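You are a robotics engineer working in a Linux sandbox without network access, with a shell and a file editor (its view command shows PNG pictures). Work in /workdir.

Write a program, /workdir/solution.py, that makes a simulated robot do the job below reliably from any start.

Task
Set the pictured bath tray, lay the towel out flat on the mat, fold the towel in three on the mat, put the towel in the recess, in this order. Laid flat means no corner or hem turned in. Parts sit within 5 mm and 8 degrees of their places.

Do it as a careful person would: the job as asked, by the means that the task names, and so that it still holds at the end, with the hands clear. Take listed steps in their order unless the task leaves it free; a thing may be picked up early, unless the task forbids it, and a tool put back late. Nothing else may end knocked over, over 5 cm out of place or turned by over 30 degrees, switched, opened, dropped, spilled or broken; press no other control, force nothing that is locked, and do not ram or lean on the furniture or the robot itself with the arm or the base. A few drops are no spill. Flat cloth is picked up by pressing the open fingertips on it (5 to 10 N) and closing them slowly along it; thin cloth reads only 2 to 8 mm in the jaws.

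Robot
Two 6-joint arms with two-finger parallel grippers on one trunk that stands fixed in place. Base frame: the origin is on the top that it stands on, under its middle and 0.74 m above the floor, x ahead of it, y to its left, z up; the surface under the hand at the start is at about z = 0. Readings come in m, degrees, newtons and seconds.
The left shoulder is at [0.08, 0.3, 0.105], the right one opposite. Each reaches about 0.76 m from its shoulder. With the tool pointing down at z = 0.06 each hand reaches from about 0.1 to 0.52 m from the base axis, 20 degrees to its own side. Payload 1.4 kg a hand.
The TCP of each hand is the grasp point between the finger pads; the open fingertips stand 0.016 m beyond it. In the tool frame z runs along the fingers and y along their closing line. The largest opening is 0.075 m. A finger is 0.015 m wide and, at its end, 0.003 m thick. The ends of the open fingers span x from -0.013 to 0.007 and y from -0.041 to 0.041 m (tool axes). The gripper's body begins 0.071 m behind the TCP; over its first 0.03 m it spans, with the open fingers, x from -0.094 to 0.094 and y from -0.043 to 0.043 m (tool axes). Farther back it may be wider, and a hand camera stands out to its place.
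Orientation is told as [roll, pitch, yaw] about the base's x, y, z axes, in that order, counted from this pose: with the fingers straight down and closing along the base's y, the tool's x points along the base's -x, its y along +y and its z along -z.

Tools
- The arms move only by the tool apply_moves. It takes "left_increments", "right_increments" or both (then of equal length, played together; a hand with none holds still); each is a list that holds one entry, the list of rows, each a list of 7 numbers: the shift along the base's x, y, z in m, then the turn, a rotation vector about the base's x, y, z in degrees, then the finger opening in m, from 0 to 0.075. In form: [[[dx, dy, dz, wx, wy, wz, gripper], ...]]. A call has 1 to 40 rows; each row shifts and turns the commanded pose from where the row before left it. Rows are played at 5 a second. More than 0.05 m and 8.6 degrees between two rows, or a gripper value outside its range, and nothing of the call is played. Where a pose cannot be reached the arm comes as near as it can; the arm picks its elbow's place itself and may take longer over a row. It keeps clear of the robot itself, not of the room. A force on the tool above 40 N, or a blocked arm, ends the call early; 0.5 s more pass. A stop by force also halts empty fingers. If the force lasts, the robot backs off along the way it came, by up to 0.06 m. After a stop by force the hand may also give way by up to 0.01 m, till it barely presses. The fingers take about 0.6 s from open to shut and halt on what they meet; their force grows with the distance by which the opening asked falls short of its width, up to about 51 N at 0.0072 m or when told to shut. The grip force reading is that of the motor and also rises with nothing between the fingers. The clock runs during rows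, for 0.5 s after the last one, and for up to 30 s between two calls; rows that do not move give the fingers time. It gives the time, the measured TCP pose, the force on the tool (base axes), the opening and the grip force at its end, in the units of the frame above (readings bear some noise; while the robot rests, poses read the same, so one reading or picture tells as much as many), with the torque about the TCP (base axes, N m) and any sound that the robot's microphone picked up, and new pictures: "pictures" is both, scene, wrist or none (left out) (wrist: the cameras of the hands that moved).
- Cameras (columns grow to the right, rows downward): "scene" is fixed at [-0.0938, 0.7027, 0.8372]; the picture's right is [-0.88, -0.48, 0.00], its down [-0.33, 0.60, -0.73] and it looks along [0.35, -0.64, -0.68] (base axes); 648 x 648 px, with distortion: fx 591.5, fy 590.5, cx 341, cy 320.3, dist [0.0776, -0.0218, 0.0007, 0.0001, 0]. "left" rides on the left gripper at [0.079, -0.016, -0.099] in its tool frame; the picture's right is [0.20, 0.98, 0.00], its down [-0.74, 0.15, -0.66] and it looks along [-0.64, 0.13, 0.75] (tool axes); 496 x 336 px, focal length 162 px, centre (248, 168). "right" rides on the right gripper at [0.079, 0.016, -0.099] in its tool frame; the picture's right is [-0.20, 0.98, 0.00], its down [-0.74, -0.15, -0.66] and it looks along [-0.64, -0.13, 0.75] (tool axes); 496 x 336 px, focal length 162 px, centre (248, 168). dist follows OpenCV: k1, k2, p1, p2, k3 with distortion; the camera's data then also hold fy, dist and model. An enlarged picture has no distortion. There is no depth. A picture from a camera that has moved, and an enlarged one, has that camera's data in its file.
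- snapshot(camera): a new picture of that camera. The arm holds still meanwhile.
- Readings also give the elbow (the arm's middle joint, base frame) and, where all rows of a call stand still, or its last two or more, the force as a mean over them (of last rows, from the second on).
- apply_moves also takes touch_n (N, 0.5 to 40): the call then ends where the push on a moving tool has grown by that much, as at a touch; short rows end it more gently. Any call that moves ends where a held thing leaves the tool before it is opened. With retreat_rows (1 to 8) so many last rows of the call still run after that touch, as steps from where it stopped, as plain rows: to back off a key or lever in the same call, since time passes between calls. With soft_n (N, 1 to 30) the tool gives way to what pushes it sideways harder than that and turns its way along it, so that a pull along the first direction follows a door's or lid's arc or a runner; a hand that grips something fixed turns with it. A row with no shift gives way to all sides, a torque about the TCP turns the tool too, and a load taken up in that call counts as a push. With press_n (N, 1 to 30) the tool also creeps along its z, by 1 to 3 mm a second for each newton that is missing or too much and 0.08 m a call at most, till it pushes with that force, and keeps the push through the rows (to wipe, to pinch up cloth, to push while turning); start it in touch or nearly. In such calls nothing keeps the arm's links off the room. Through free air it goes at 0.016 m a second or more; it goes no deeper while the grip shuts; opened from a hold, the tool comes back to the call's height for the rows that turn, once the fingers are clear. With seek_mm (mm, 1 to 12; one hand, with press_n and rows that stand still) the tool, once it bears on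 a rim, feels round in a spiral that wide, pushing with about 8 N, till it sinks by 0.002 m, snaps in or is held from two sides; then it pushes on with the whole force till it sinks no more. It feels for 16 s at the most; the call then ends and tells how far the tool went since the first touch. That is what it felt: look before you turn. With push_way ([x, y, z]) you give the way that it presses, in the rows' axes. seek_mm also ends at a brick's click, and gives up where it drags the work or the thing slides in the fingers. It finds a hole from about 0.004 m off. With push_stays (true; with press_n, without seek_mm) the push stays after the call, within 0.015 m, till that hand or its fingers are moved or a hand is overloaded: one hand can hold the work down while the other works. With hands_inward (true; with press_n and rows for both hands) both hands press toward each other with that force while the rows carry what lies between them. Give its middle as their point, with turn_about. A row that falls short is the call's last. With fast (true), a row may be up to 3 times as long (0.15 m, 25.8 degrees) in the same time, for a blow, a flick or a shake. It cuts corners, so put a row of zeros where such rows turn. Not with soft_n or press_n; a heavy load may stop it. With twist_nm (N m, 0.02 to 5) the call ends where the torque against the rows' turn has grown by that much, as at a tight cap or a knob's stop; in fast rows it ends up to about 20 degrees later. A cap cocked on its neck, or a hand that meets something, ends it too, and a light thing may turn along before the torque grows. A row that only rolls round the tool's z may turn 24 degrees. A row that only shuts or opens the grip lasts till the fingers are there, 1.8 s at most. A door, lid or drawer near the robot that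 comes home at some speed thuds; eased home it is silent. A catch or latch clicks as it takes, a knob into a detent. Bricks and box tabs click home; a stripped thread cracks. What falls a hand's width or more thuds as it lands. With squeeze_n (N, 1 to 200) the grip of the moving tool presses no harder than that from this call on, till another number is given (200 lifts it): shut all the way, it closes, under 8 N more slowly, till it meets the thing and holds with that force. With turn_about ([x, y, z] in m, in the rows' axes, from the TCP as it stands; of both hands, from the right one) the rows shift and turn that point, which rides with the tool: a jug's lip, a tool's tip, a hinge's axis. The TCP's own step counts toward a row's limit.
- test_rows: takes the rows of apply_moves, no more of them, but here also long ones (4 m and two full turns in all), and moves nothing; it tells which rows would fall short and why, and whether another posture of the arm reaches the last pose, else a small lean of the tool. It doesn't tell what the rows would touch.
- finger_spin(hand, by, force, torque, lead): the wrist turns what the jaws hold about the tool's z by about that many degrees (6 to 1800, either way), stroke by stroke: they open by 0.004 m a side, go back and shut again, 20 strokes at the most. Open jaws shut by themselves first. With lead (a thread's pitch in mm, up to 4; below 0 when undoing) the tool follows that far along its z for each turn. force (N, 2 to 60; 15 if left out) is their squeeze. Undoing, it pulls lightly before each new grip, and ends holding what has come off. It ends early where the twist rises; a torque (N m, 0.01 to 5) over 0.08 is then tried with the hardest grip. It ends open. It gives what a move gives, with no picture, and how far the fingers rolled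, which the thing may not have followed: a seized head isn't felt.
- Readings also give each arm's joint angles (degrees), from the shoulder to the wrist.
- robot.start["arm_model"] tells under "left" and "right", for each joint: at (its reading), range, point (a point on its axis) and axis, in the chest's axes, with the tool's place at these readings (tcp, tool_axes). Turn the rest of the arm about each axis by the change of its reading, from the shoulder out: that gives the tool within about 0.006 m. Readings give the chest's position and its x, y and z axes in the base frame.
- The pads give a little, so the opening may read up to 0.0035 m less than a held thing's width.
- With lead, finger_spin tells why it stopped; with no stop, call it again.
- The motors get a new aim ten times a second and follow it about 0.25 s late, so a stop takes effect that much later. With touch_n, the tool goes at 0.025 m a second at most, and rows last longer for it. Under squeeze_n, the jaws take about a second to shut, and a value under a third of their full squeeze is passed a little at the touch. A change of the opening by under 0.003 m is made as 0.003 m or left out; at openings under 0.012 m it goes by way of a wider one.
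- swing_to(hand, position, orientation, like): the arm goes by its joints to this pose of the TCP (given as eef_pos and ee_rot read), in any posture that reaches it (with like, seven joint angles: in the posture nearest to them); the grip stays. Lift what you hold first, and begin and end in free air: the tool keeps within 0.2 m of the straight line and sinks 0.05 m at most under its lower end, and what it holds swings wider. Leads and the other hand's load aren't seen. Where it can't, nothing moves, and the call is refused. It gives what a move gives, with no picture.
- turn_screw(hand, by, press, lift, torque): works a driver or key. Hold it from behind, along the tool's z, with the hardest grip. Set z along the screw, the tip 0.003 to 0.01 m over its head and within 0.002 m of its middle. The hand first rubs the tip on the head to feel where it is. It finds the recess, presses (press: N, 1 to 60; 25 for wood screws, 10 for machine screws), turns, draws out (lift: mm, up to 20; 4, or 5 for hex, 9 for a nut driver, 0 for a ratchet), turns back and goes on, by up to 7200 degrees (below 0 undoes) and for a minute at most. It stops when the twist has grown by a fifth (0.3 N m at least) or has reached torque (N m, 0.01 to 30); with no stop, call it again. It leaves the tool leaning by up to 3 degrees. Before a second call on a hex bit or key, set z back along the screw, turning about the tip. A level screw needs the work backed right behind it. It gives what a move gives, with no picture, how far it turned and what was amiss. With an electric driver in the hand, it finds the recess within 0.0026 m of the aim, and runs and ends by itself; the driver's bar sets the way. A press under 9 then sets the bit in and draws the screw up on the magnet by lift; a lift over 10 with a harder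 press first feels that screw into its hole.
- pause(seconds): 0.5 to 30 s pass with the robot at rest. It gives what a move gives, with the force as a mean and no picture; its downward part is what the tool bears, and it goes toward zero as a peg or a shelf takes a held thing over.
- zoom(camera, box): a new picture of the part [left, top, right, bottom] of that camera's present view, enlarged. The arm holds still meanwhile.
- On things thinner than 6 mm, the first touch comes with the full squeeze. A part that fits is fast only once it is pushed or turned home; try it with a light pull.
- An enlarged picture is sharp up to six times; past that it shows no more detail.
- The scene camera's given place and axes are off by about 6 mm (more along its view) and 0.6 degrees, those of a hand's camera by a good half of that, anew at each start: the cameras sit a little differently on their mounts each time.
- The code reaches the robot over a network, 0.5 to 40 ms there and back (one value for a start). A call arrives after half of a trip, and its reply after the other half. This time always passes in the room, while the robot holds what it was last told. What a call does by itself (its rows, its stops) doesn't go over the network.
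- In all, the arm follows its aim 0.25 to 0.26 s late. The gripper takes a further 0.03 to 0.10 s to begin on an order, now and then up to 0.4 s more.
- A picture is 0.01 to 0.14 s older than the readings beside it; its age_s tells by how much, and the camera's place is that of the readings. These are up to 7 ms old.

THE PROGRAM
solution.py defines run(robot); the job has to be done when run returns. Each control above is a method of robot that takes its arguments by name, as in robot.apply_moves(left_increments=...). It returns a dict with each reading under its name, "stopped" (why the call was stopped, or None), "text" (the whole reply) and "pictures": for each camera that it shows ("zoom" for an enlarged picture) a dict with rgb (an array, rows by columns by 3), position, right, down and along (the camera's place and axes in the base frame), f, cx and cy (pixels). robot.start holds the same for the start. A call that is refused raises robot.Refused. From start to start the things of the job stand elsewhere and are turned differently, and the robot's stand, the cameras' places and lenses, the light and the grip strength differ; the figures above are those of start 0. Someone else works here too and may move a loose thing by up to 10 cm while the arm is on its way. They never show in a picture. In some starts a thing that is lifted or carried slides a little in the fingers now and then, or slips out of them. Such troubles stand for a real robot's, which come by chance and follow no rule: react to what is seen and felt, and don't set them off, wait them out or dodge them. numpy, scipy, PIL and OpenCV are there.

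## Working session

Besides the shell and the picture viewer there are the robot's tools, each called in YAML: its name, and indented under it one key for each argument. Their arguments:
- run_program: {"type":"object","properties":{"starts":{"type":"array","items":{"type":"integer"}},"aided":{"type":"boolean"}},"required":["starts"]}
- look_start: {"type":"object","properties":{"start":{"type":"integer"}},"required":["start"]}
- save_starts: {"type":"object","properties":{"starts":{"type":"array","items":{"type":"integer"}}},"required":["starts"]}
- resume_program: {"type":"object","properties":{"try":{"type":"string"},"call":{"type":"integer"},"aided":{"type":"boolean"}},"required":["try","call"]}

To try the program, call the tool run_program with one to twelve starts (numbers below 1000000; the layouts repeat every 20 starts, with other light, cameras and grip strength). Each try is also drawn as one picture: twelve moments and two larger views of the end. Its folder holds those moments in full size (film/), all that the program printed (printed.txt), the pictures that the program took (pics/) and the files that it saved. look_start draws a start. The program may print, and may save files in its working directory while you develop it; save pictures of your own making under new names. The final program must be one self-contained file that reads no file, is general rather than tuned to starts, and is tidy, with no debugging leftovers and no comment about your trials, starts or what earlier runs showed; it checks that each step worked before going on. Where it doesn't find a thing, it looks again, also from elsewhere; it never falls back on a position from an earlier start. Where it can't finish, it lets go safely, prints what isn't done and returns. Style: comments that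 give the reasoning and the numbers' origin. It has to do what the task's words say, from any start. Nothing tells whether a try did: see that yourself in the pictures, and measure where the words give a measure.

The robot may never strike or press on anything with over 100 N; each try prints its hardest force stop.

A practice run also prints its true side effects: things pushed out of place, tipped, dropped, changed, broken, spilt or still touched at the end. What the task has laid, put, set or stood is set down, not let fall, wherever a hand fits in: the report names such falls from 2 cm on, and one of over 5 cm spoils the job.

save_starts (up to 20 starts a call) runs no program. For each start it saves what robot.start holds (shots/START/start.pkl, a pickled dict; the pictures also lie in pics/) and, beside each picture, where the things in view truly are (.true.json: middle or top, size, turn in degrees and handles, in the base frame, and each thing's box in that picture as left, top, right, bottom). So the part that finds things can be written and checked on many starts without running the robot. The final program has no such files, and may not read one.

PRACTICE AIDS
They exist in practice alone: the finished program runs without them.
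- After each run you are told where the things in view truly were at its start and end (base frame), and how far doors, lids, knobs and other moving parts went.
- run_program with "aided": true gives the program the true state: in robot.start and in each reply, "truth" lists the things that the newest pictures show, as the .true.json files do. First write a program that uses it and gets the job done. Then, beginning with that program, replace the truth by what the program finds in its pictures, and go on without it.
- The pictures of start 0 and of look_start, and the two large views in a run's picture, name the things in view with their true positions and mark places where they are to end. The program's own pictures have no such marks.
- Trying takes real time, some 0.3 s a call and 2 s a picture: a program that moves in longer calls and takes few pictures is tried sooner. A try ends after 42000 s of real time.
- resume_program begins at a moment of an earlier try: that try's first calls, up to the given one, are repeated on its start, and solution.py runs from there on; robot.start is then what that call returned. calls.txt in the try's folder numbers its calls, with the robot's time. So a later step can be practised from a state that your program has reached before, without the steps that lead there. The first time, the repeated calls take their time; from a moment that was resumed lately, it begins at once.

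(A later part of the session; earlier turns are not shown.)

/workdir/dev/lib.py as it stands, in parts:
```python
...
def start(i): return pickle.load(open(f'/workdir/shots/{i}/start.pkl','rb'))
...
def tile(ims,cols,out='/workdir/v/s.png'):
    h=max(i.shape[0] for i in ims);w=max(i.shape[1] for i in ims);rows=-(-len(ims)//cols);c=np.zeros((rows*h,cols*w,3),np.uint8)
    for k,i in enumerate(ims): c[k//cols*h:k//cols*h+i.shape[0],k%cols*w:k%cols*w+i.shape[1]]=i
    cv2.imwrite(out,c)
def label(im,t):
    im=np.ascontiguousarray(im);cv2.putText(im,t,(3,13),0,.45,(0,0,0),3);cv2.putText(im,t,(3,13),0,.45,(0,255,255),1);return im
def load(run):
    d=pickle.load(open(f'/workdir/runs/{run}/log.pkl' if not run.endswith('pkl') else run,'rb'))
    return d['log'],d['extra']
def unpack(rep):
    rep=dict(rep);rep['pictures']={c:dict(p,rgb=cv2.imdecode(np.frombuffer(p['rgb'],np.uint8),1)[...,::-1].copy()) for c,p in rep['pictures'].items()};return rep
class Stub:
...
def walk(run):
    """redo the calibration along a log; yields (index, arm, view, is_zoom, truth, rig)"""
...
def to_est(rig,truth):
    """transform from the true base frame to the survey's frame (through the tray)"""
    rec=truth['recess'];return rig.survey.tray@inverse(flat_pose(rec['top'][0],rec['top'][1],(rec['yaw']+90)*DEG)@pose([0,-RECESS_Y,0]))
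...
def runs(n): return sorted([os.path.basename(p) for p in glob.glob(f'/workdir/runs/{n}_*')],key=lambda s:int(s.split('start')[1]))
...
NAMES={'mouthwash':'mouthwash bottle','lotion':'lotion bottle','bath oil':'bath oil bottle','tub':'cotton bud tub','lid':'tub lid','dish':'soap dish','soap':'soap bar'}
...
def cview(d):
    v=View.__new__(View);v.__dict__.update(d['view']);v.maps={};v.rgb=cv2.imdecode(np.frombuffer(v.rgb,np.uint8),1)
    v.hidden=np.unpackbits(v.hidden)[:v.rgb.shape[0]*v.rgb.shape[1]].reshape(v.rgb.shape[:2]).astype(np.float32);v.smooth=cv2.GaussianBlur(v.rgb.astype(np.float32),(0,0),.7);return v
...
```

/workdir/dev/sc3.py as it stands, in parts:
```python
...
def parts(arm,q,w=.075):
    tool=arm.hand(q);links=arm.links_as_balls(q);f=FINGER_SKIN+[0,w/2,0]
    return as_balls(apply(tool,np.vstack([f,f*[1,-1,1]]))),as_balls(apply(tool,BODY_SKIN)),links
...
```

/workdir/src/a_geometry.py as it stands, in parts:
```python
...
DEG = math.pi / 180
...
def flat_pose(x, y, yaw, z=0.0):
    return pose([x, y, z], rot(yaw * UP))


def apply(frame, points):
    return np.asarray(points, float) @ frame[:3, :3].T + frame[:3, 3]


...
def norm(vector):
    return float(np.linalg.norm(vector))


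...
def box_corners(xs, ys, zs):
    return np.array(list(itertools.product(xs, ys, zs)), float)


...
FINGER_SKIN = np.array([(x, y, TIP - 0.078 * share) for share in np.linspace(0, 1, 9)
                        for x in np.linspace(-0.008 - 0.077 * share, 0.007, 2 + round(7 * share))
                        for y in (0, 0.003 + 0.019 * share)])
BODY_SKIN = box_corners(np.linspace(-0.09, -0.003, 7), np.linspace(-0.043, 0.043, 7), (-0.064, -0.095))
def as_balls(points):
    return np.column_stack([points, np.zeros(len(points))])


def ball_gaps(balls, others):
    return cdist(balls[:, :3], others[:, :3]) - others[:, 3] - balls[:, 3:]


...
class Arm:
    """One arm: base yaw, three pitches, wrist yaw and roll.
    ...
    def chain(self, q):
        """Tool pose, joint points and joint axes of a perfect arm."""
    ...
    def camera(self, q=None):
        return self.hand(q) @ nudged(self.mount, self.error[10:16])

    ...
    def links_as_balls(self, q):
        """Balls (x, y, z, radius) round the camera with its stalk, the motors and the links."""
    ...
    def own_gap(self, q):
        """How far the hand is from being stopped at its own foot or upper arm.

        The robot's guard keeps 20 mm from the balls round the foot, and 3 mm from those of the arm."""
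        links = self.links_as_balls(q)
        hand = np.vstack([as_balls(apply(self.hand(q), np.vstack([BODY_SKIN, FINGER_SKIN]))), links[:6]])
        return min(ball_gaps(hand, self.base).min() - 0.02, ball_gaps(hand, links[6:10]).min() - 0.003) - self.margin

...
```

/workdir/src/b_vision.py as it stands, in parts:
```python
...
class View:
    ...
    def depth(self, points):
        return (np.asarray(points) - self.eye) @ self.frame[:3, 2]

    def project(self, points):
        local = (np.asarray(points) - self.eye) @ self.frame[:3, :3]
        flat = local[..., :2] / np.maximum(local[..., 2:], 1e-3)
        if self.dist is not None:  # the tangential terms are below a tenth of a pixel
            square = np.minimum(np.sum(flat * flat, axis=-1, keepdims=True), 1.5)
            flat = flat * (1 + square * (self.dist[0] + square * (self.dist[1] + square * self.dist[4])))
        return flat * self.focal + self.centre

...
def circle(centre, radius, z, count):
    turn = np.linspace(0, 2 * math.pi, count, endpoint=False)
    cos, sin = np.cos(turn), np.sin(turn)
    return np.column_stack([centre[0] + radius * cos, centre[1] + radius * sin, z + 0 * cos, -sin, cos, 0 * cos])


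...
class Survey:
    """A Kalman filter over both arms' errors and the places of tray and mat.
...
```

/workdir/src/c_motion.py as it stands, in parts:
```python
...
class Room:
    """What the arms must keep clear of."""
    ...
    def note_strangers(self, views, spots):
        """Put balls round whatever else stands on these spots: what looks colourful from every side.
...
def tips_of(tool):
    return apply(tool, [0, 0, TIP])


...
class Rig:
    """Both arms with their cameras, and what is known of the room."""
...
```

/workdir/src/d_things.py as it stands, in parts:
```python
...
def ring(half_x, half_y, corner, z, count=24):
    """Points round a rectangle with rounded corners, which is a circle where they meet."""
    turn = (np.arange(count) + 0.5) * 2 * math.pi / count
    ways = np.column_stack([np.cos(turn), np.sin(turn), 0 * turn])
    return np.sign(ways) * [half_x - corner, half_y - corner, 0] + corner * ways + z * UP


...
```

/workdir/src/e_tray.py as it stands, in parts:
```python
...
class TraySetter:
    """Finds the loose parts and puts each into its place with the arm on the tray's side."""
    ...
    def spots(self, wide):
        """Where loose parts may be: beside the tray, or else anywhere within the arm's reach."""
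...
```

```bash
cd /workdir/dev; cat fake.py fakecloth.py fakeitems.py; cat > t48.py <<'E'
from lib import *
G=pickle.load(open('guards.pkl','rb'));arms={n:Arm(n,start(0)) for n in('left','right')}
for run,k,n,q,w,what in G:
    a=arms[n];tool,J,_=a.chain(q);links=a.links_as_balls(q);hand=np.vstack([as_balls(apply(tool,np.vstack([BODY_SKIN,FINGER_SKIN]))),links[:6]])
    print(run[1:],k,n[0],(q/DEG).round(),what[-22:],'own %.3f'%a.own_gap(q),'tips',tips_of(tool).round(2),'cam',a.camera(q)[:3,3].round(2))
E
python3 t48.py | grep -v "right \|left " | cut -c1-170 | head -40
```

```text
from lib import *
class Refused(Exception): pass
class Fake:
    """kinematic stand-in: checks row limits and reach"""
    Refused=Refused
    def __init__(s,i):
        s.start=start(i);s.start['truth']=list(truth0(i).values());s.arms={h:Arm(h,s.start) for h in('left','right')};s.t=0
        s.cmd={h:a.chain(a.q)[0] for h,a in s.arms.items()}
    def reply(s,stop=None):
        r=dict(stopped=stop,text='',time_s=s.t,pictures={},truth=s.start['truth'])
        for h,a in s.arms.items():
            T=a.chain(a.q)[0];r[h+'_eef_pos']=T[:3,3];r[h+'_ee_rot']=Rotation.from_matrix(T[:3,:3]@tool_axes(0).T).as_euler('xyz',degrees=True)
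            r[h+'_joint angles']=np.insert(np.degrees(a.q),2,0);r[h+'_gripper_width']=a.width;r[h+'_ft_force']=[0,0,0];r[h+'_grasp_force']=0
        return r
    def apply_moves(s,**kw):
        n=0
        for h,a in s.arms.items():
            for row in kw.get(h+'_increments',[[]])[0]:
                row=np.array(row)
                if norm(row[:3])>.05 or norm(row[3:6])>8.6 or not 0<=row[6]<=.075: raise Refused(f'row {row}')
                s.cmd[h]=nudged(s.cmd[h],np.r_[row[:3],row[3:6]*DEG]);q=a.unchain(s.cmd[h])
                if q is None or (q<a.limits[:,0]).any() or (q>a.limits[:,1]).any(): print('UNREACHABLE',h,q if q is None else np.degrees(q));return s.reply('falls short')
                a.q=np.clip(a.q,q-a.lag,q+a.lag);a.width=max(row[6],.004)
            n=max(n,len(kw.get(h+'_increments',[[]])[0]))
        assert 1<=n<=40
        s.t+=.5+.2*n;return s.reply()
    def snapshot(s,camera):
        r=s.reply();r['pictures']={camera:s.start['pictures'][camera]};return r
    def zoom(s,camera,box):
        r=s.reply();r['pictures']={'zoom':s.start['pictures'][camera]};return r
    def pause(s,seconds): s.t+=seconds;return s.reply()
_O=Outline
class Outline(_O):
    n=0
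    def __init__(s,looks,mat,z):
        Outline.n+=1;k=min(Outline.n,7)-1;s.z=z
        P=[[[.1,.55],[-.05,.5],[-.08,.33],[.07,.3]],[[.14,.17],[-.1,.19],[-.12,-.06],[.12,-.12]],[[.17,.14],[-.10,.14],[-.10,-.155],[.17,-.155]],
           [[.14,.14],[-.155,.14],[-.155,-.155],[.14,-.155]],[[.045,.14],[-.155,.14],[-.155,-.155],[.045,-.155]],[[.045,.14],[-.059,.14],[-.059,-.155],[.045,-.155]],
           [[.145,-.22],[-.152,-.22],[-.152,-.325],[.145,-.325]]][k]
        P=apply(mat,np.c_[P,np.zeros(4)]);s.points=along_outline(P,s.STEP)[0];s.area=cv2.contourArea((P[:,:2]).astype(np.float32));s.found=s.whole=True;s.cut=np.zeros((0,3));s.middle=P.mean(0);s.fit_box(heading(mat[:3,0]))
    def agrees(s,v): return True
_T=truth0(int(sys.argv[1]));_P={}
def _true(th):
    if th.name not in _P:
        t=_T.get(NAMES[th.name]) or dict(centre=[.3,-.5,th.height/2],yaw=0);_P[th.name]=flat_pose(*t['centre'][:2],t['yaw']*DEG)
    return th.frame if th.frame is not None else _P[th.name]
_search=Thing.search;_c=[0]
def search(s,views,spots,fallen=False):
    if _c[0]<2: _c[0]+=1;_search(s,views,spots,fallen)
    return _true(s),1.5
Thing.search=search
_fit=Thing.fit
Thing.fit=lambda s,frame,views,sigma,axes=None:(_fit(s,frame,views,sigma,axes) and frame,.9)
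Thing.confirm=lambda s,frame,views:(frame,1.5)
_match=Thing.match
Thing.match=lambda s,f,v:(_match(s,f,v) and .8,1.)
Thing.climb=lambda s,frames,views,step,axes=None:(frames[0],.8)
Room.note_strangers=lambda s,v,p:None
_reply=Fake_reply=None
_pick=TraySetter.holding
TraySetter.holding=lambda s:s.held is not None
12_start0 1143 r [53. 28. 94. 55. 88. 60.] the other arm own 0.197 tips [0.25 0.03 0.01] cam [0.18 0.05 0.13]
12_start11 201 r [-82. -20. 145.  61.  57.  76.] the robot's body own 0.043 tips [ 0.21 -0.41  0.06] cam [ 0.22 -0.43  0.2 ]
12_start11 380 r [-82. -20. 145.  60.  57.  78.] the robot's body own 0.042 tips [ 0.21 -0.42  0.06] cam [ 0.22 -0.43  0.2 ]
12_start11 500 r [-76. -21. 146.  57.  63.  83.] the robot's body own 0.046 tips [ 0.21 -0.42  0.05] cam [ 0.23 -0.42  0.18]
12_start11 772 r [-77. -22. 146.  57.  63.  83.] the robot's body own 0.043 tips [ 0.21 -0.42  0.05] cam [ 0.23 -0.42  0.19]
12_start11 833 r [-83. -20. 145.  61.  57.  75.] the robot's body own 0.043 tips [ 0.21 -0.41  0.06] cam [ 0.22 -0.42  0.2 ]
12_start11 999 r [-82. -21. 146.  60.  57.  78.] the robot's body own 0.040 tips [ 0.21 -0.41  0.06] cam [ 0.22 -0.43  0.2 ]
11_start1 37 r [66. 47. 34. 81. 96. 35.] the other arm own 0.146 tips [0.26 0.15 0.13] cam [0.16 0.1  0.21]
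11_start1 39 l [  7.  27.  78.  73.  92. -58.] the other arm own 0.176 tips [0.44 0.29 0.08] cam [0.39 0.36 0.19]
11_start1 50 l [  7.  26.  76.  75.  91. -58.] the other arm own 0.171 tips [0.44 0.29 0.09] cam [0.39 0.36 0.21]
11_start1 61 l [  8.  24.  78.  74.  91. -69.] the other arm own 0.174 tips [0.44 0.29 0.1 ] cam [0.4  0.37 0.21]
11_start2 47 r [ 39.  31.  88.  60.  90. -30.] the other arm own 0.152 tips [ 0.36 -0.09  0.01] cam [ 0.31 -0.15  0.12]
11_start2 48 l [ 32.  56.  43.  73.  85. -43.] the other arm own 0.158 tips [0.49 0.05 0.02] cam [0.44 0.14 0.12]
11_start2 51 l [ 32.  56.  33.  83.  85. -43.] the other arm own 0.128 tips [0.48 0.05 0.06] cam [0.44 0.14 0.16]
11_start2 53 r [ 39.  30.  83.  67.  90. -31.] the other arm own 0.142 tips [ 0.36 -0.09  0.04] cam [ 0.32 -0.16  0.15]
11_start4 37 r [66. 44. 43. 84. 92. 37.] the other arm own 0.140 tips [0.22 0.12 0.11] cam [0.13 0.08 0.21]
11_start4 39 l [ 12.  29.  77.  77.  91. -55.] the other arm own 0.160 tips [0.42 0.26 0.07] cam [0.38 0.32 0.19]
11_start4 49 l [ 12.  30.  74.  79.  89. -55.] the other arm own 0.158 tips [0.42 0.26 0.08] cam [0.38 0.32 0.19]
11_start7 37 r [63. 43. 43. 84. 89. 43.] the other arm own 0.150 tips [0.24 0.12 0.11] cam [0.15 0.09 0.22]
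11_start8 38 r [61. 46. 38. 85. 90. 40.] the other arm own 0.141 tips [0.26 0.12 0.11] cam [0.17 0.09 0.22]
11_start8 48 r [61. 45. 40. 84. 90. 39.] the other arm own 0.144 tips [0.26 0.12 0.11] cam [0.17 0.08 0.22]
11_start8 58 r [61. 45. 40. 84. 90. 38.] the other arm own 0.141 tips [0.26 0.11 0.11] cam [0.17 0.08 0.22]
11_start9 95 r [ 61.  45.  38.  60.  79. -14.] the other arm own 0.167 tips [0.31 0.2  0.15] cam [0.27 0.07 0.2 ]
11_start9 97 l [   6.   39.   60.   80.   89. -100.] the other arm own 0.168 tips [0.51 0.29 0.08] cam [0.52 0.37 0.19]
11_start9 110 r [ 60.  51.  32.  63.  56. -48.] the other arm own 0.188 tips [0.28 0.23 0.14] cam [0.33 0.1  0.16]
11_start9 124 r [ 61.  55.  28.  62.  50. -51.] the other arm own 0.189 tips [0.27 0.25 0.13] cam [0.32 0.13 0.14]
11_start9 140 r [ 64.  50.  33.  61.  72. -26.] the other arm own 0.177 tips [0.28 0.23 0.14] cam [0.28 0.1  0.18]
11_start11 49 r [63. 47. 38. 84. 92. 37.] the other arm own 0.139 tips [0.25 0.12 0.11] cam [0.16 0.09 0.21]
08_start0 46 r [44. 30. 77. 71. 88. 23.] the other arm own 0.144 tips [ 0.31 -0.03  0.06] cam [ 0.23 -0.05  0.18]
08_start0 48 r [44. 30. 85. 61. 88. 22.] the other arm own 0.163 tips [ 0.31 -0.02  0.02] cam [ 0.23 -0.04  0.14]
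08_start1 88 l [ 19. -26. 146.  59.  91.  20.] the robot's body own -0.015 tips [0.16 0.25 0.01] cam [0.08 0.23 0.13]
08_start2 44 r [ 32.  16.  74.  82.  89. -59.] the other arm own 0.158 tips [ 0.38 -0.14  0.16] cam [ 0.35 -0.23  0.27]
08_start2 45 l [ 39.  47.  39.  86.  89. -20.] the other arm own 0.088 tips [0.41 0.03 0.1 ] cam [0.35 0.1  0.21]
08_start2 46 l [ 39.  47.  42.  85.  89. -20.] the other arm own 0.093 tips [0.41 0.03 0.09] cam [0.35 0.1  0.2 ]
08_start2 46 r [ 33.  16.  77.  79.  89. -60.] the other arm own 0.162 tips [ 0.37 -0.14  0.15] cam [ 0.35 -0.23  0.26]
08_start3 71 l [25. 21. 55. 75. 71. 26.] the other arm own 0.137 tips [0.41 0.05 0.24] cam [0.3  0.09 0.32]
08_start3 73 r [ 38.  40.  53.  83.  90. -76.] the other arm own 0.163 tips [ 0.44 -0.06  0.1 ] cam [ 0.45 -0.14  0.21]
08_start3 74 l [26. 21. 55. 74. 71. 26.] the other arm own 0.138 tips [0.41 0.05 0.24] cam [0.3  0.09 0.32]
08_start3 82 r [ 38.  40.  49.  83.  90. -76.] the other arm own 0.163 tips [ 0.45 -0.05  0.12] cam [ 0.45 -0.14  0.23]
08_start3 86 l [26. 30. 32. 85. 78.  6.] the other arm own 0.092 tips [0.44 0.07 0.27] cam [0.32 0.13 0.33]
```

```bash
cd /workdir/dev; cat > t49.py <<'E'
from lib import *
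import gc
if not os.path.exists('postures.pkl'):
    P=[];seen=set()
    for run in runs('012')+runs('011')+runs('009')+runs('008'):
        try: log,_=load(run)
        except Exception: continue
        arms={n:Arm(n,unpack(log[0][2])) for n in('left','right')}
        for k,(n,kw,r,w) in enumerate(log):
            if n!='apply_moves': continue
            for a in arms.values():
                q=np.radians(r[a.name+'_joint angles'])[a.used];g=any(l.startswith(a.name) and "robot's body" in l for l in r['text'].split('\n'))
                key=(a.name,g,*np.round(q/(3*DEG)))
                if key not in seen: seen.add(key);P.append((a.name,q,r[a.name+'_gripper_width'],g,run,k))
        del log;gc.collect()
    pickle.dump(P,open('postures.pkl','wb'))
P=pickle.load(open('postures.pkl','rb'));arms={n:Arm(n,start(0)) for n in('left','right')};R=[]
big=box_corners(np.linspace(-.094,.094,9),np.linspace(-.043,.043,5),(-.071,-.1))
for n,q,w,g,run,k in P:
    if q[2]<120*DEG: continue
    a=arms[n];tool,J,H=a.chain(q);B=apply(tool,BODY_SKIN);F=apply(tool,np.vstack([(FINGER_SKIN+[0,w/2,0])*[1,s,1] for s in(1,-1)]))
    ax=lambda X:np.linalg.norm(X[:,:2]-a.foot[:2],axis=1).min()
    R.append((cdist([J[1]],B).min(),ax(B),ax(F),ax(a.camera(q)[None,:3,3]),g,n[0],(q/DEG).round(),w,run[1:3]+run[9:],k,round(a.own_gap(q),3)))
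R.sort(key=lambda r:r[0]);print(len(P),len(R),arms['right'].links,arms['right'].foot)
for r in R[:30]: print(np.round(r[:4],3),*r[4:])
E
python3 t49.py; python3 - <<'E'
import pickle
d=pickle.load(open('/workdir/runs/012_start11/log.pkl','rb'))['log']
print(d[201][2]['text'][:900]);print([[round(x,3) for x in r] for r in d[201][1]['right_increments'][0]])
E
```

```text
8037 1642 [[ 0.02  -0.     0.041]
 [ 0.     0.     0.264]
 [ 0.245 -0.     0.06 ]
 [ 0.074 -0.    -0.   ]
 [ 0.     0.     0.   ]
 [ 0.166 -0.    -0.044]] [ 0.06  -0.3    0.064]
[0.058 0.077 0.069 0.105] False r [ 36. -28. 144.  67.  87. -57.] 0.05 121 433 0.006
[0.062 0.082 0.073 0.104] False r [ 39. -29. 143.  66.  89. -54.] 0.0499 121 188 0.011
[0.064 0.083 0.076 0.105] False r [ 38. -29. 144.  64.  89. -55.] 0.0499 121 209 0.012
[0.065 0.082 0.075 0.107] False r [ 36. -31. 143.  66.  87. -56.] 0.0508 121 402 0.013
[0.065 0.082 0.074 0.104] False r [ 39. -30. 141.  68.  89. -54.] 0.0499 121 191 0.013
[0.066 0.083 0.083 0.11 ] False r [ 36. -30. 142.  67.  87. -58.] 0.0346 121 368 0.014
[0.066 0.085 0.076 0.104] False r [ 39. -28. 142.  66.  88. -54.] 0.0499 121 200 0.014
[0.066 0.085 0.077 0.105] False r [ 40. -28. 142.  66.  89. -54.] 0.0499 121 180 0.015
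[0.066 0.085 0.077 0.105] False r [ 39. -29. 142.  66.  88. -54.] 0.0499 121 202 0.015
[0.067 0.084 0.077 0.104] False r [ 39. -30. 142.  66.  89. -53.] 0.0499 121 179 0.015
[0.067 0.082 0.073 0.101] False r [ 40. -29. 139.  70.  89. -53.] 0.0499 121 176 0.015
[0.067 0.085 0.075 0.102] False r [ 44. -25. 141.  68.  94. -49.] 0.0536 121 472 0.015
[0.068 0.086 0.076 0.102] False r [ 44. -24. 141.  68.  95. -49.] 0.0536 121 470 0.016
[0.068 0.086 0.085 0.108] False r [ 37. -28. 141.  67.  88. -55.] 0.0347 121 519 0.017
[0.068 0.081 0.082 0.107] False r [ 36. -32. 140.  70.  88. -57.] 0.0346 121 359 0.017
[0.069 0.088 0.077 0.103] False r [ 40. -27. 142.  66.  90. -52.] 0.0536 121 410 0.017
[0.069 0.081 0.082 0.107] False r [ 37. -32. 139.  70.  88. -57.] 0.0347 121 392 0.017
[0.069 0.084 0.084 0.108] False r [ 37. -30. 140.  69.  88. -56.] 0.0346 121 360 0.018
[0.069 0.082 0.082 0.107] False r [ 37. -31. 139.  70.  88. -56.] 0.0347 121 391 0.017
[0.069 0.086 0.086 0.103] False r [ 38. -30. 142.  64.  84. -54.] 0.0346 121 291 0.018
[0.07  0.084 0.084 0.107] False r [ 38. -30. 140.  69.  88. -56.] 0.0347 121 420 0.018
[0.071 0.089 0.087 0.104] False r [ 44. -23. 140.  67.  94. -50.] 0.0347 121 493 0.019
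[0.071 0.087 0.085 0.106] False r [ 40. -27. 139.  69.  90. -54.] 0.0347 121 449 0.019
[0.071 0.086 0.087 0.102] False r [ 39. -32. 141.  65.  85. -54.] 0.0346 121 284 0.02
[0.071 0.085 0.085 0.107] False r [ 38. -30. 139.  69.  88. -56.] 0.0347 121 422 0.02
[0.071 0.083 0.083 0.101] False r [ 39. -32. 139.  69.  85. -55.] 0.0346 121 230 0.02
[0.072 0.087 0.086 0.109] False r [ 38. -28. 139.  69.  88. -56.] 0.0346 121 513 0.02
[0.072 0.088 0.086 0.109] False r [ 37. -28. 139.  68.  88. -56.] 0.0347 121 421 0.02
[0.072 0.089 0.088 0.104] False r [ 38. -30. 141.  65.  85. -54.] 0.0346 121 283 0.021
[0.073 0.089 0.088 0.103] False r [ 40. -29. 141.  66.  87. -52.] 0.0346 121 275 0.021
time_s: 227.5
left_eef_pos: [0.2462, 0.4311, 0.2388]
left_ee_rot: [0.8, -24.1, 35.3]
left_ft_force: [0.7, -0.1, -0.4]
left_ft_torque: [0.0, -0.01, -0.01]
left_gripper_width: 0.0749
left_grasp_force: 0.1
left_joint angles: [-34.5, -16.2, 0.0, 92.2, 79.9, 91.1, 0.7]
left_elbow: [0.016, 0.2699, 0.359]
right_eef_pos: [0.203, -0.4167, 0.0721]
right_ee_rot: [2.2, 33.5, -159.1]
right_ft_force: [0.2, -0.5, 1.2]
right_ft_torque: [0.04, 0.07, 0.03]
right_gripper_width: 0.0745
right_grasp_force: 0.0
right_joint angles: [-82.5, -19.6, 0.0, 145.2, 60.5, 56.9, 75.4]
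right_elbow: [0.0513, -0.232, 0.354]
right hand out of reach, approached as far as the arm can: row 2 (row 2: the arm would meet the robot's body; short by 0.003 m and 0.0 degrees)
right joints allow a turn about the tool's z of: [20.0, -220.0]
chest position: [-0.0, -0.0001, 0.1049]
chest axes: [[1.0, 0.0, 0.0], [0.0, 1.0, 0.0], [0.0, 0.0
[[0.0, -0.001, -0.009, -1.177, -0.263, 0.95, 0.075], [0.0, -0.0, -0.005, -0.171, -0.231, -0.145, 0.075]]
```

```bash
cd /workdir/dev; cat > t50.py <<'E'
from lib import *
P=pickle.load(open('postures.pkl','rb'));arms={n:Arm(n,start(0)) for n in('left','right')};H=[];g_=[];info=[]
for n,q,w,g,run,k in P:
    if q[2]<105*DEG: continue
    a=arms[n];tool=a.chain(q)[0];X=apply(tool,np.vstack([BODY_SKIN,*[(FINGER_SKIN+[0,w/2,0])*[1,s,1] for s in(1,-1)]]))-[*a.foot[:2],0]
    if n=='left': X=X*[1,-1,1]
    H.append(X);g_.append(g and run=='012_start11');info.append((run[1:],k,n[0],(q/DEG).round(),g))
H=np.array(H);g=np.array(g_);anyg=np.array([i[4] for i in info]);R=[]
for c in itertools.product((-.02,0,.02,.04),(-.03,-.05,-.07,-.09,-.11),(0,.02,.04,.06,.1)):
    d=np.linalg.norm(H-c,axis=2).min(axis=1);R.append(((d[~anyg]<d[g].max()).sum(),c,d[g].min().round(3),d[g].max().round(3),np.sort(d[~anyg])[:3].round(3)))
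R.sort(key=lambda r:r[0])
for r in R[:8]: print(r)
for c in((0,-.07,.02),(0,.07,.02)):
  d=np.linalg.norm(H-c,axis=2).min(axis=1);print(c)
  for i in np.argsort(d)[:7]: print(d[i].round(3),info[i])
E
python3 t50.py
```

```text
(np.int64(7), (0.04, -0.05, 0.04), np.float64(0.052), np.float64(0.054), array([0.051, 0.052, 0.052]))
(np.int64(7), (0.04, -0.09, 0.06), np.float64(0.011), np.float64(0.014), array([0.011, 0.012, 0.012]))
(np.int64(8), (-0.02, -0.05, 0), np.float64(0.098), np.float64(0.101), array([0.098, 0.098, 0.099]))
(np.int64(8), (-0.02, -0.07, 0), np.float64(0.091), np.float64(0.094), array([0.09 , 0.091, 0.091]))
(np.int64(8), (-0.02, -0.07, 0.02), np.float64(0.075), np.float64(0.079), array([0.075, 0.075, 0.076]))
(np.int64(8), (-0.02, -0.09, 0.02), np.float64(0.07), np.float64(0.074), array([0.07 , 0.07 , 0.072]))
(np.int64(8), (-0.02, -0.09, 0.04), np.float64(0.056), np.float64(0.061), array([0.056, 0.056, 0.058]))
(np.int64(8), (-0.02, -0.11, 0.04), np.float64(0.056), np.float64(0.061), array([0.056, 0.056, 0.057]))
(0, -0.07, 0.02)
0.065 ('12_start11', 203, 'r', array([-82., -20., 145.,  60.,  57.,  75.]), False)
0.065 ('12_start11', 201, 'r', array([-82., -20., 145.,  60.,  57.,  75.]), True)
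0.065 ('12_start11', 440, 'r', array([-83., -20., 146.,  60.,  56.,  76.]), False)
0.066 ('12_start11', 915, 'r', array([-82., -21., 146.,  60.,  57.,  77.]), False)
0.066 ('12_start11', 916, 'r', array([-82., -21., 146.,  60.,  57.,  77.]), True)
0.066 ('12_start11', 438, 'r', array([-83., -20., 146.,  61.,  56.,  76.]), True)
0.066 ('12_start11', 286, 'r', array([-83., -19., 145.,  60.,  57.,  75.]), True)
(0, 0.07, 0.02)
0.077 ('12_start1', 433, 'r', array([ 36., -28., 144.,  67.,  87., -57.]), False)
0.081 ('12_start1', 188, 'r', array([ 39., -29., 143.,  66.,  89., -54.]), False)
0.084 ('12_start1', 200, 'r', array([ 39., -28., 142.,  66.,  88., -54.]), False)
0.084 ('12_start1', 470, 'r', array([ 44., -24., 141.,  68.,  95., -49.]), False)
0.084 ('12_start1', 472, 'r', array([ 44., -25., 141.,  68.,  94., -49.]), False)
0.084 ('12_start1', 209, 'r', array([ 38., -29., 144.,  64.,  89., -55.]), False)
0.085 ('12_start1', 441, 'r', array([ 48., -19., 139.,  69.,  97., -45.]), False)
```

```bash
cd /workdir/dev; awk '{k=substr($1,2)+0; if(k>=205&&k<=232) print}' ../runs/012_start1/notes.txt | cut -c1-150; cat > t51.py <<'E'
from lib import *
log,_=load('012_start1');ims=[]
for j in range(210,230):
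    n,kw,r,_=log[j];T=[t for t in r.get('truth') or [] if 'shampoo' in t['name']]
    print(j,n,[k[0]+str(len(v[0])) for k,v in kw.items() if 'incr' in k],np.round(r.get('right_eef_pos',0),3),r.get('right_ee_rot'),r.get('right_gripper_width'),[(np.round(t['centre'],3).tolist(),t['tilt']) for t in T])
    if n in('snapshot','zoom'): ims.append(label(list(unpack(r)['pictures'].values())[0]['rgb'][...,::-1],str(j)))
tile(ims,4)
E
python3 t51.py | cut -c1-190
```

```text
[205 242s] held True 0.88 at [ 167.8 -251.    28.5] err(-1,0,-0) tilt 1/1 yaw 1
[211 247s] held True 0.78 at [ 166.7 -256.    18.6] err(0,-1,-0) tilt 1/1 yaw 1
[211 247s] probe [ 1.4 -0.8  2.6] 2.2 0.001 [-0.4, 0.4, 0.3]
[212 248s] down 0.1 [-0.9, -0.4, 8.3]
[216 251s] CHECK dish 1.6 [0.85 0.78] [ 2.5 -0.7 -2.6] err(0,-0,-4) tilt 2/0 yaw -0 [0.172, -0.257, 0.026]
[216 251s] pick plan soap 0.2 tilt 0 0.065 dish
[219 260s] last look False 1.88 err(-0,-2,-1) tilt 0/0 yaw -0
[225 269s] gripped 0.0346 0.035 err(-16,-12,-2) tilt 0/4 yaw -1
[228 270s] held False 0.46 at [ 306.3 -460.7   29. ] err(4,-12,-14) tilt 4/4 yaw 0
[228 270s]    wide 0.83 [-3.3 10.2 13.3] err(1,-2,-0) tilt 9/4 yaw -0
[232 281s] held True 0.8 at [ 162.2 -257.8   49.2] err(-0,2,-0) tilt 1/8 yaw 0
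210 snapshot [] 0 None None [([0.289, -0.564, 0.039], 0)]
211 zoom [] 0 None None [([0.289, -0.564, 0.039], 0)]
212 apply_moves ['r4'] [ 0.173 -0.251  0.043] [-0.3, -2.0, 93.0] 0.0499 [([0.289, -0.564, 0.039], 0)]
213 apply_moves ['r2'] [ 0.173 -0.251  0.042] [-0.2, -1.9, 93.0] 0.0589 [([0.289, -0.564, 0.039], 0)]
214 apply_moves ['r5'] [ 0.176 -0.249  0.102] [-1.6, -2.9, 93.2] 0.0589 [([0.289, -0.564, 0.039], 0)]
215 snapshot [] 0 None None [([0.289, -0.564, 0.039], 0)]
216 zoom [] 0 None None [([0.289, -0.564, 0.039], 0)]
217 apply_moves ['r37'] [ 0.317 -0.48   0.089] [0.8, -0.1, -69.8] 0.065 [([0.289, -0.564, 0.039], 0)]
218 snapshot [] 0 None None [([0.289, -0.564, 0.039], 0)]
219 zoom [] 0 None None [([0.289, -0.564, 0.039], 0)]
220 apply_moves ['r2'] [ 0.317 -0.478  0.072] [0.3, 0.3, -69.9] 0.065 [([0.289, -0.564, 0.039], 0)]
221 apply_moves ['r4'] [ 0.314 -0.485  0.034] [-1.0, -1.0, -70.3] 0.065 [([0.289, -0.566, 0.04], 3)]
222 apply_moves ['r2'] [ 0.316 -0.484  0.033] [-1.0, -1.2, -69.8] 0.065 [([0.29, -0.567, 0.039], 3)]
223 apply_moves ['r2'] [ 0.314 -0.484  0.032] [-0.6, -1.7, -70.1] 0.065 [([0.289, -0.566, 0.039], 2)]
224 apply_moves ['r2'] [ 0.319 -0.484  0.033] [0.2, -1.9, -69.9] 0.065 [([0.291, -0.567, 0.039], 3)]
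225 apply_moves ['r3'] [ 0.338 -0.486  0.018] [4.8, -1.6, -68.7] 0.0346 [([0.289, -0.52, 0.013], 90)]
226 apply_moves ['r5'] [ 0.31  -0.469  0.059] [-0.4, 2.5, -71.2] 0.0346 [([0.289, -0.52, 0.013], 90)]
227 snapshot [] 0 None None [([0.289, -0.52, 0.013], 90)]
228 zoom [] 0 None None [([0.289, -0.52, 0.013], 90)]
229 apply_moves ['r40'] [ 0.174 -0.236  0.114] [-19.1, -18.2, 97.3] 0.0346 [([0.289, -0.52, 0.013], 90)]
```

View /workdir/v/s.png

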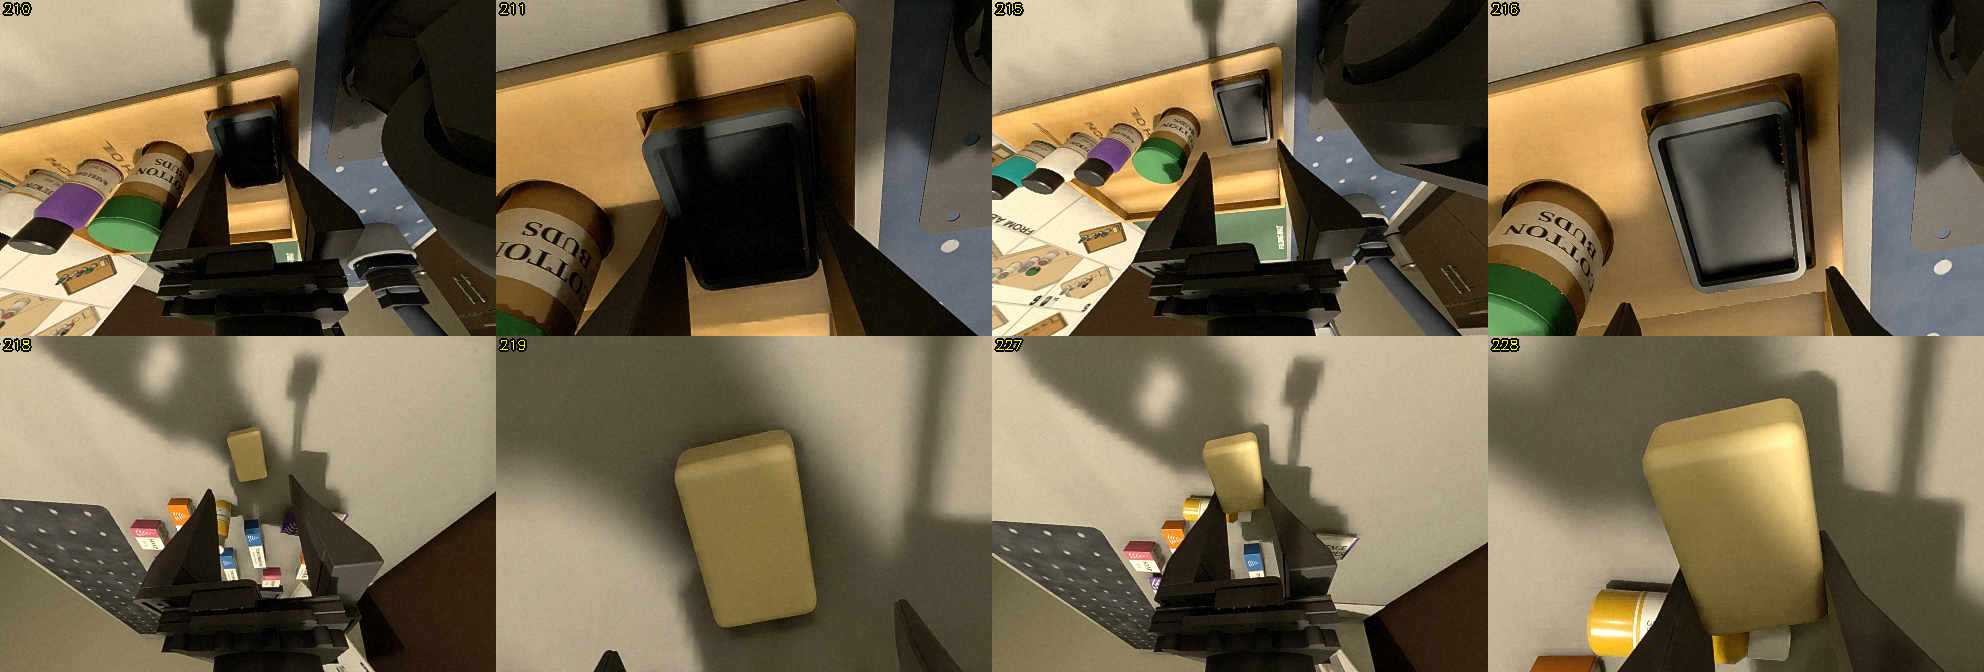

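```bash
cd /workdir/dev; cat > cache4.py <<'E'
from lib import *
import gc
out=[]
for run in [r for n in sys.argv[1:] for r in runs(n)]:
    L=[l for l in open(f'/workdir/runs/{run}/notes.txt') if ' stock 3 ' in l]
    if not L: continue
    k0=int(L[0].split()[0][1:]);V=[]
    for k,arm,v,z,truth,rig in walk(run):
        if arm is rig.right and not z: V.append(v)
        if k>=k0: break
    pack=lambda v:dict({a:b for a,b in v.__dict__.items() if a not in('smooth','maps')},rgb=cv2.imencode('.png',v.rgb)[1],hidden=np.packbits(v.hidden>.1))
    log,_=load(run);all_={}
    for n,kw,r,_ in log[:k0+1]:
        for t in r.get('truth') or []: all_[(t['name'],round(t['centre'][0],2),round(t['centre'][1],2)) if 'centre' in t else t['name']]=t
    out.append(dict(run=run,views=[pack(v) for v in V[-3:]],places=rig.survey.places,truth=dict(truth),all=list(all_.values()),E=to_est(rig,truth),start=int(run.split('start')[1])));del log;gc.collect()
pickle.dump(out,open('stock.pkl','wb'));print(len(out))
E
python3 cache4.py 012 008 009; cat > t52.py <<'E'
from lib import *
D=pickle.load(open('stock.pkl','rb'))
def scene(d):
    st=Stub();st.start=start(d['start']);rig=Rig(st);rig.survey=Survey(rig.arms,d['places'][:3],d['places'][3:]);rig.room=Room(rig.survey);s=TraySetter(rig)
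    for th in s.parts.values():
        t=d['truth'][NAMES[th.name]];th.frame=d['E']@flat_pose(*t['centre'][:2],t['yaw']*DEG);rig.room.things[th.name]=th
    return rig,s,[cview(dict(view=v)) for v in d['views']]
if __name__=='__main__':
    ims=[]
    for d in D:
        rig,s,V=scene(d);rig.room.note_strangers(V,s.spots(wide=True));S=rig.room.strangers
        sh=[apply(d['E'],t['centre']) for t in d['all'] if 'shampoo' in t['name'] and t['tilt']<20][0];near=np.linalg.norm(S[:,:2]-sh[:2],axis=1)<.03
        rim=sh+ring(.0135,.0135,.0135,.039,8);print(d['run'],len(S),'tall near',(S[near,2]>.07).sum(),'tall else',(S[~near,2]>.07).sum(),'uncovered %.3f'%ball_gaps(as_balls(rim),S).min(axis=1).max())
        if len(ims)<12:
            for v in V:
                im=v.rgb[...,::-1].copy()
                for b in S:
                    if v.depth(b[:3])>.03: u=v.project(b[:3]);cv2.circle(im,(int(u[0]),int(u[1])),1,(0,0,255) if b[2]>.02 else (255,0,0),-1)
                ims.append(label(im,d['run']))
    tile(ims,3)
    print([(t['name'][:12],t['size'],np.round(t['centre'],2).tolist()) for t in D[0]['all'] if 'centre' in t and t['centre'][1]<-.58])
E
python3 t52.py
```

```text
18
012_start0 61 tall near 2 tall else 2 uncovered 0.008
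012_start1 80 tall near 0 tall else 16 uncovered 0.061
012_start2 25 tall near 1 tall else 0 uncovered 0.009
012_start3 27 tall near 1 tall else 2 uncovered 0.006
012_start4 60 tall near 3 tall else 4 uncovered 0.007
012_start5 59 tall near 1 tall else 3 uncovered 0.006
012_start6 37 tall near 1 tall else 2 uncovered 0.010
012_start7 48 tall near 1 tall else 0 uncovered 0.012
012_start8 35 tall near 1 tall else 3 uncovered 0.007
012_start9 16 tall near 0 tall else 0 uncovered 0.082
012_start10 36 tall near 1 tall else 0 uncovered 0.003
012_start11 31 tall near 0 tall else 2 uncovered 0.080
009_start0 44 tall near 2 tall else 4 uncovered 0.001
009_start1 38 tall near 0 tall else 2 uncovered 0.062
009_start3 47 tall near 1 tall else 2 uncovered 0.015
009_start5 54 tall near 1 tall else 6 uncovered 0.005
009_start6 47 tall near 3 tall else 1 uncovered 0.007
009_start11 71 tall near 1 tall else 10 uncovered 0.008
[('shampoo mini', [0.027, 0.027, 0.078], [0.34, -0.61, 0.04]), ('soap carton', [0.058, 0.04, 0.02], [0.22, -0.68, 0.01]), ('comb carton', [0.112, 0.028, 0.017], [0.28, -0.66, 0.01]), ('face wipes p', [0.096, 0.052, 0.018], [0.23, -0.8, 0.01]), ('toothbrush c', [0.128, 0.024, 0.02], [0.4, -0.7, 0.01]), ('toothbrush c', [0.128, 0.024, 0.02], [0.36, -0.78, 0.01]), ('face wipes p', [0.096, 0.052, 0.018], [0.48, -0.63, 0.01])]
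```

View /workdir/v/s.png

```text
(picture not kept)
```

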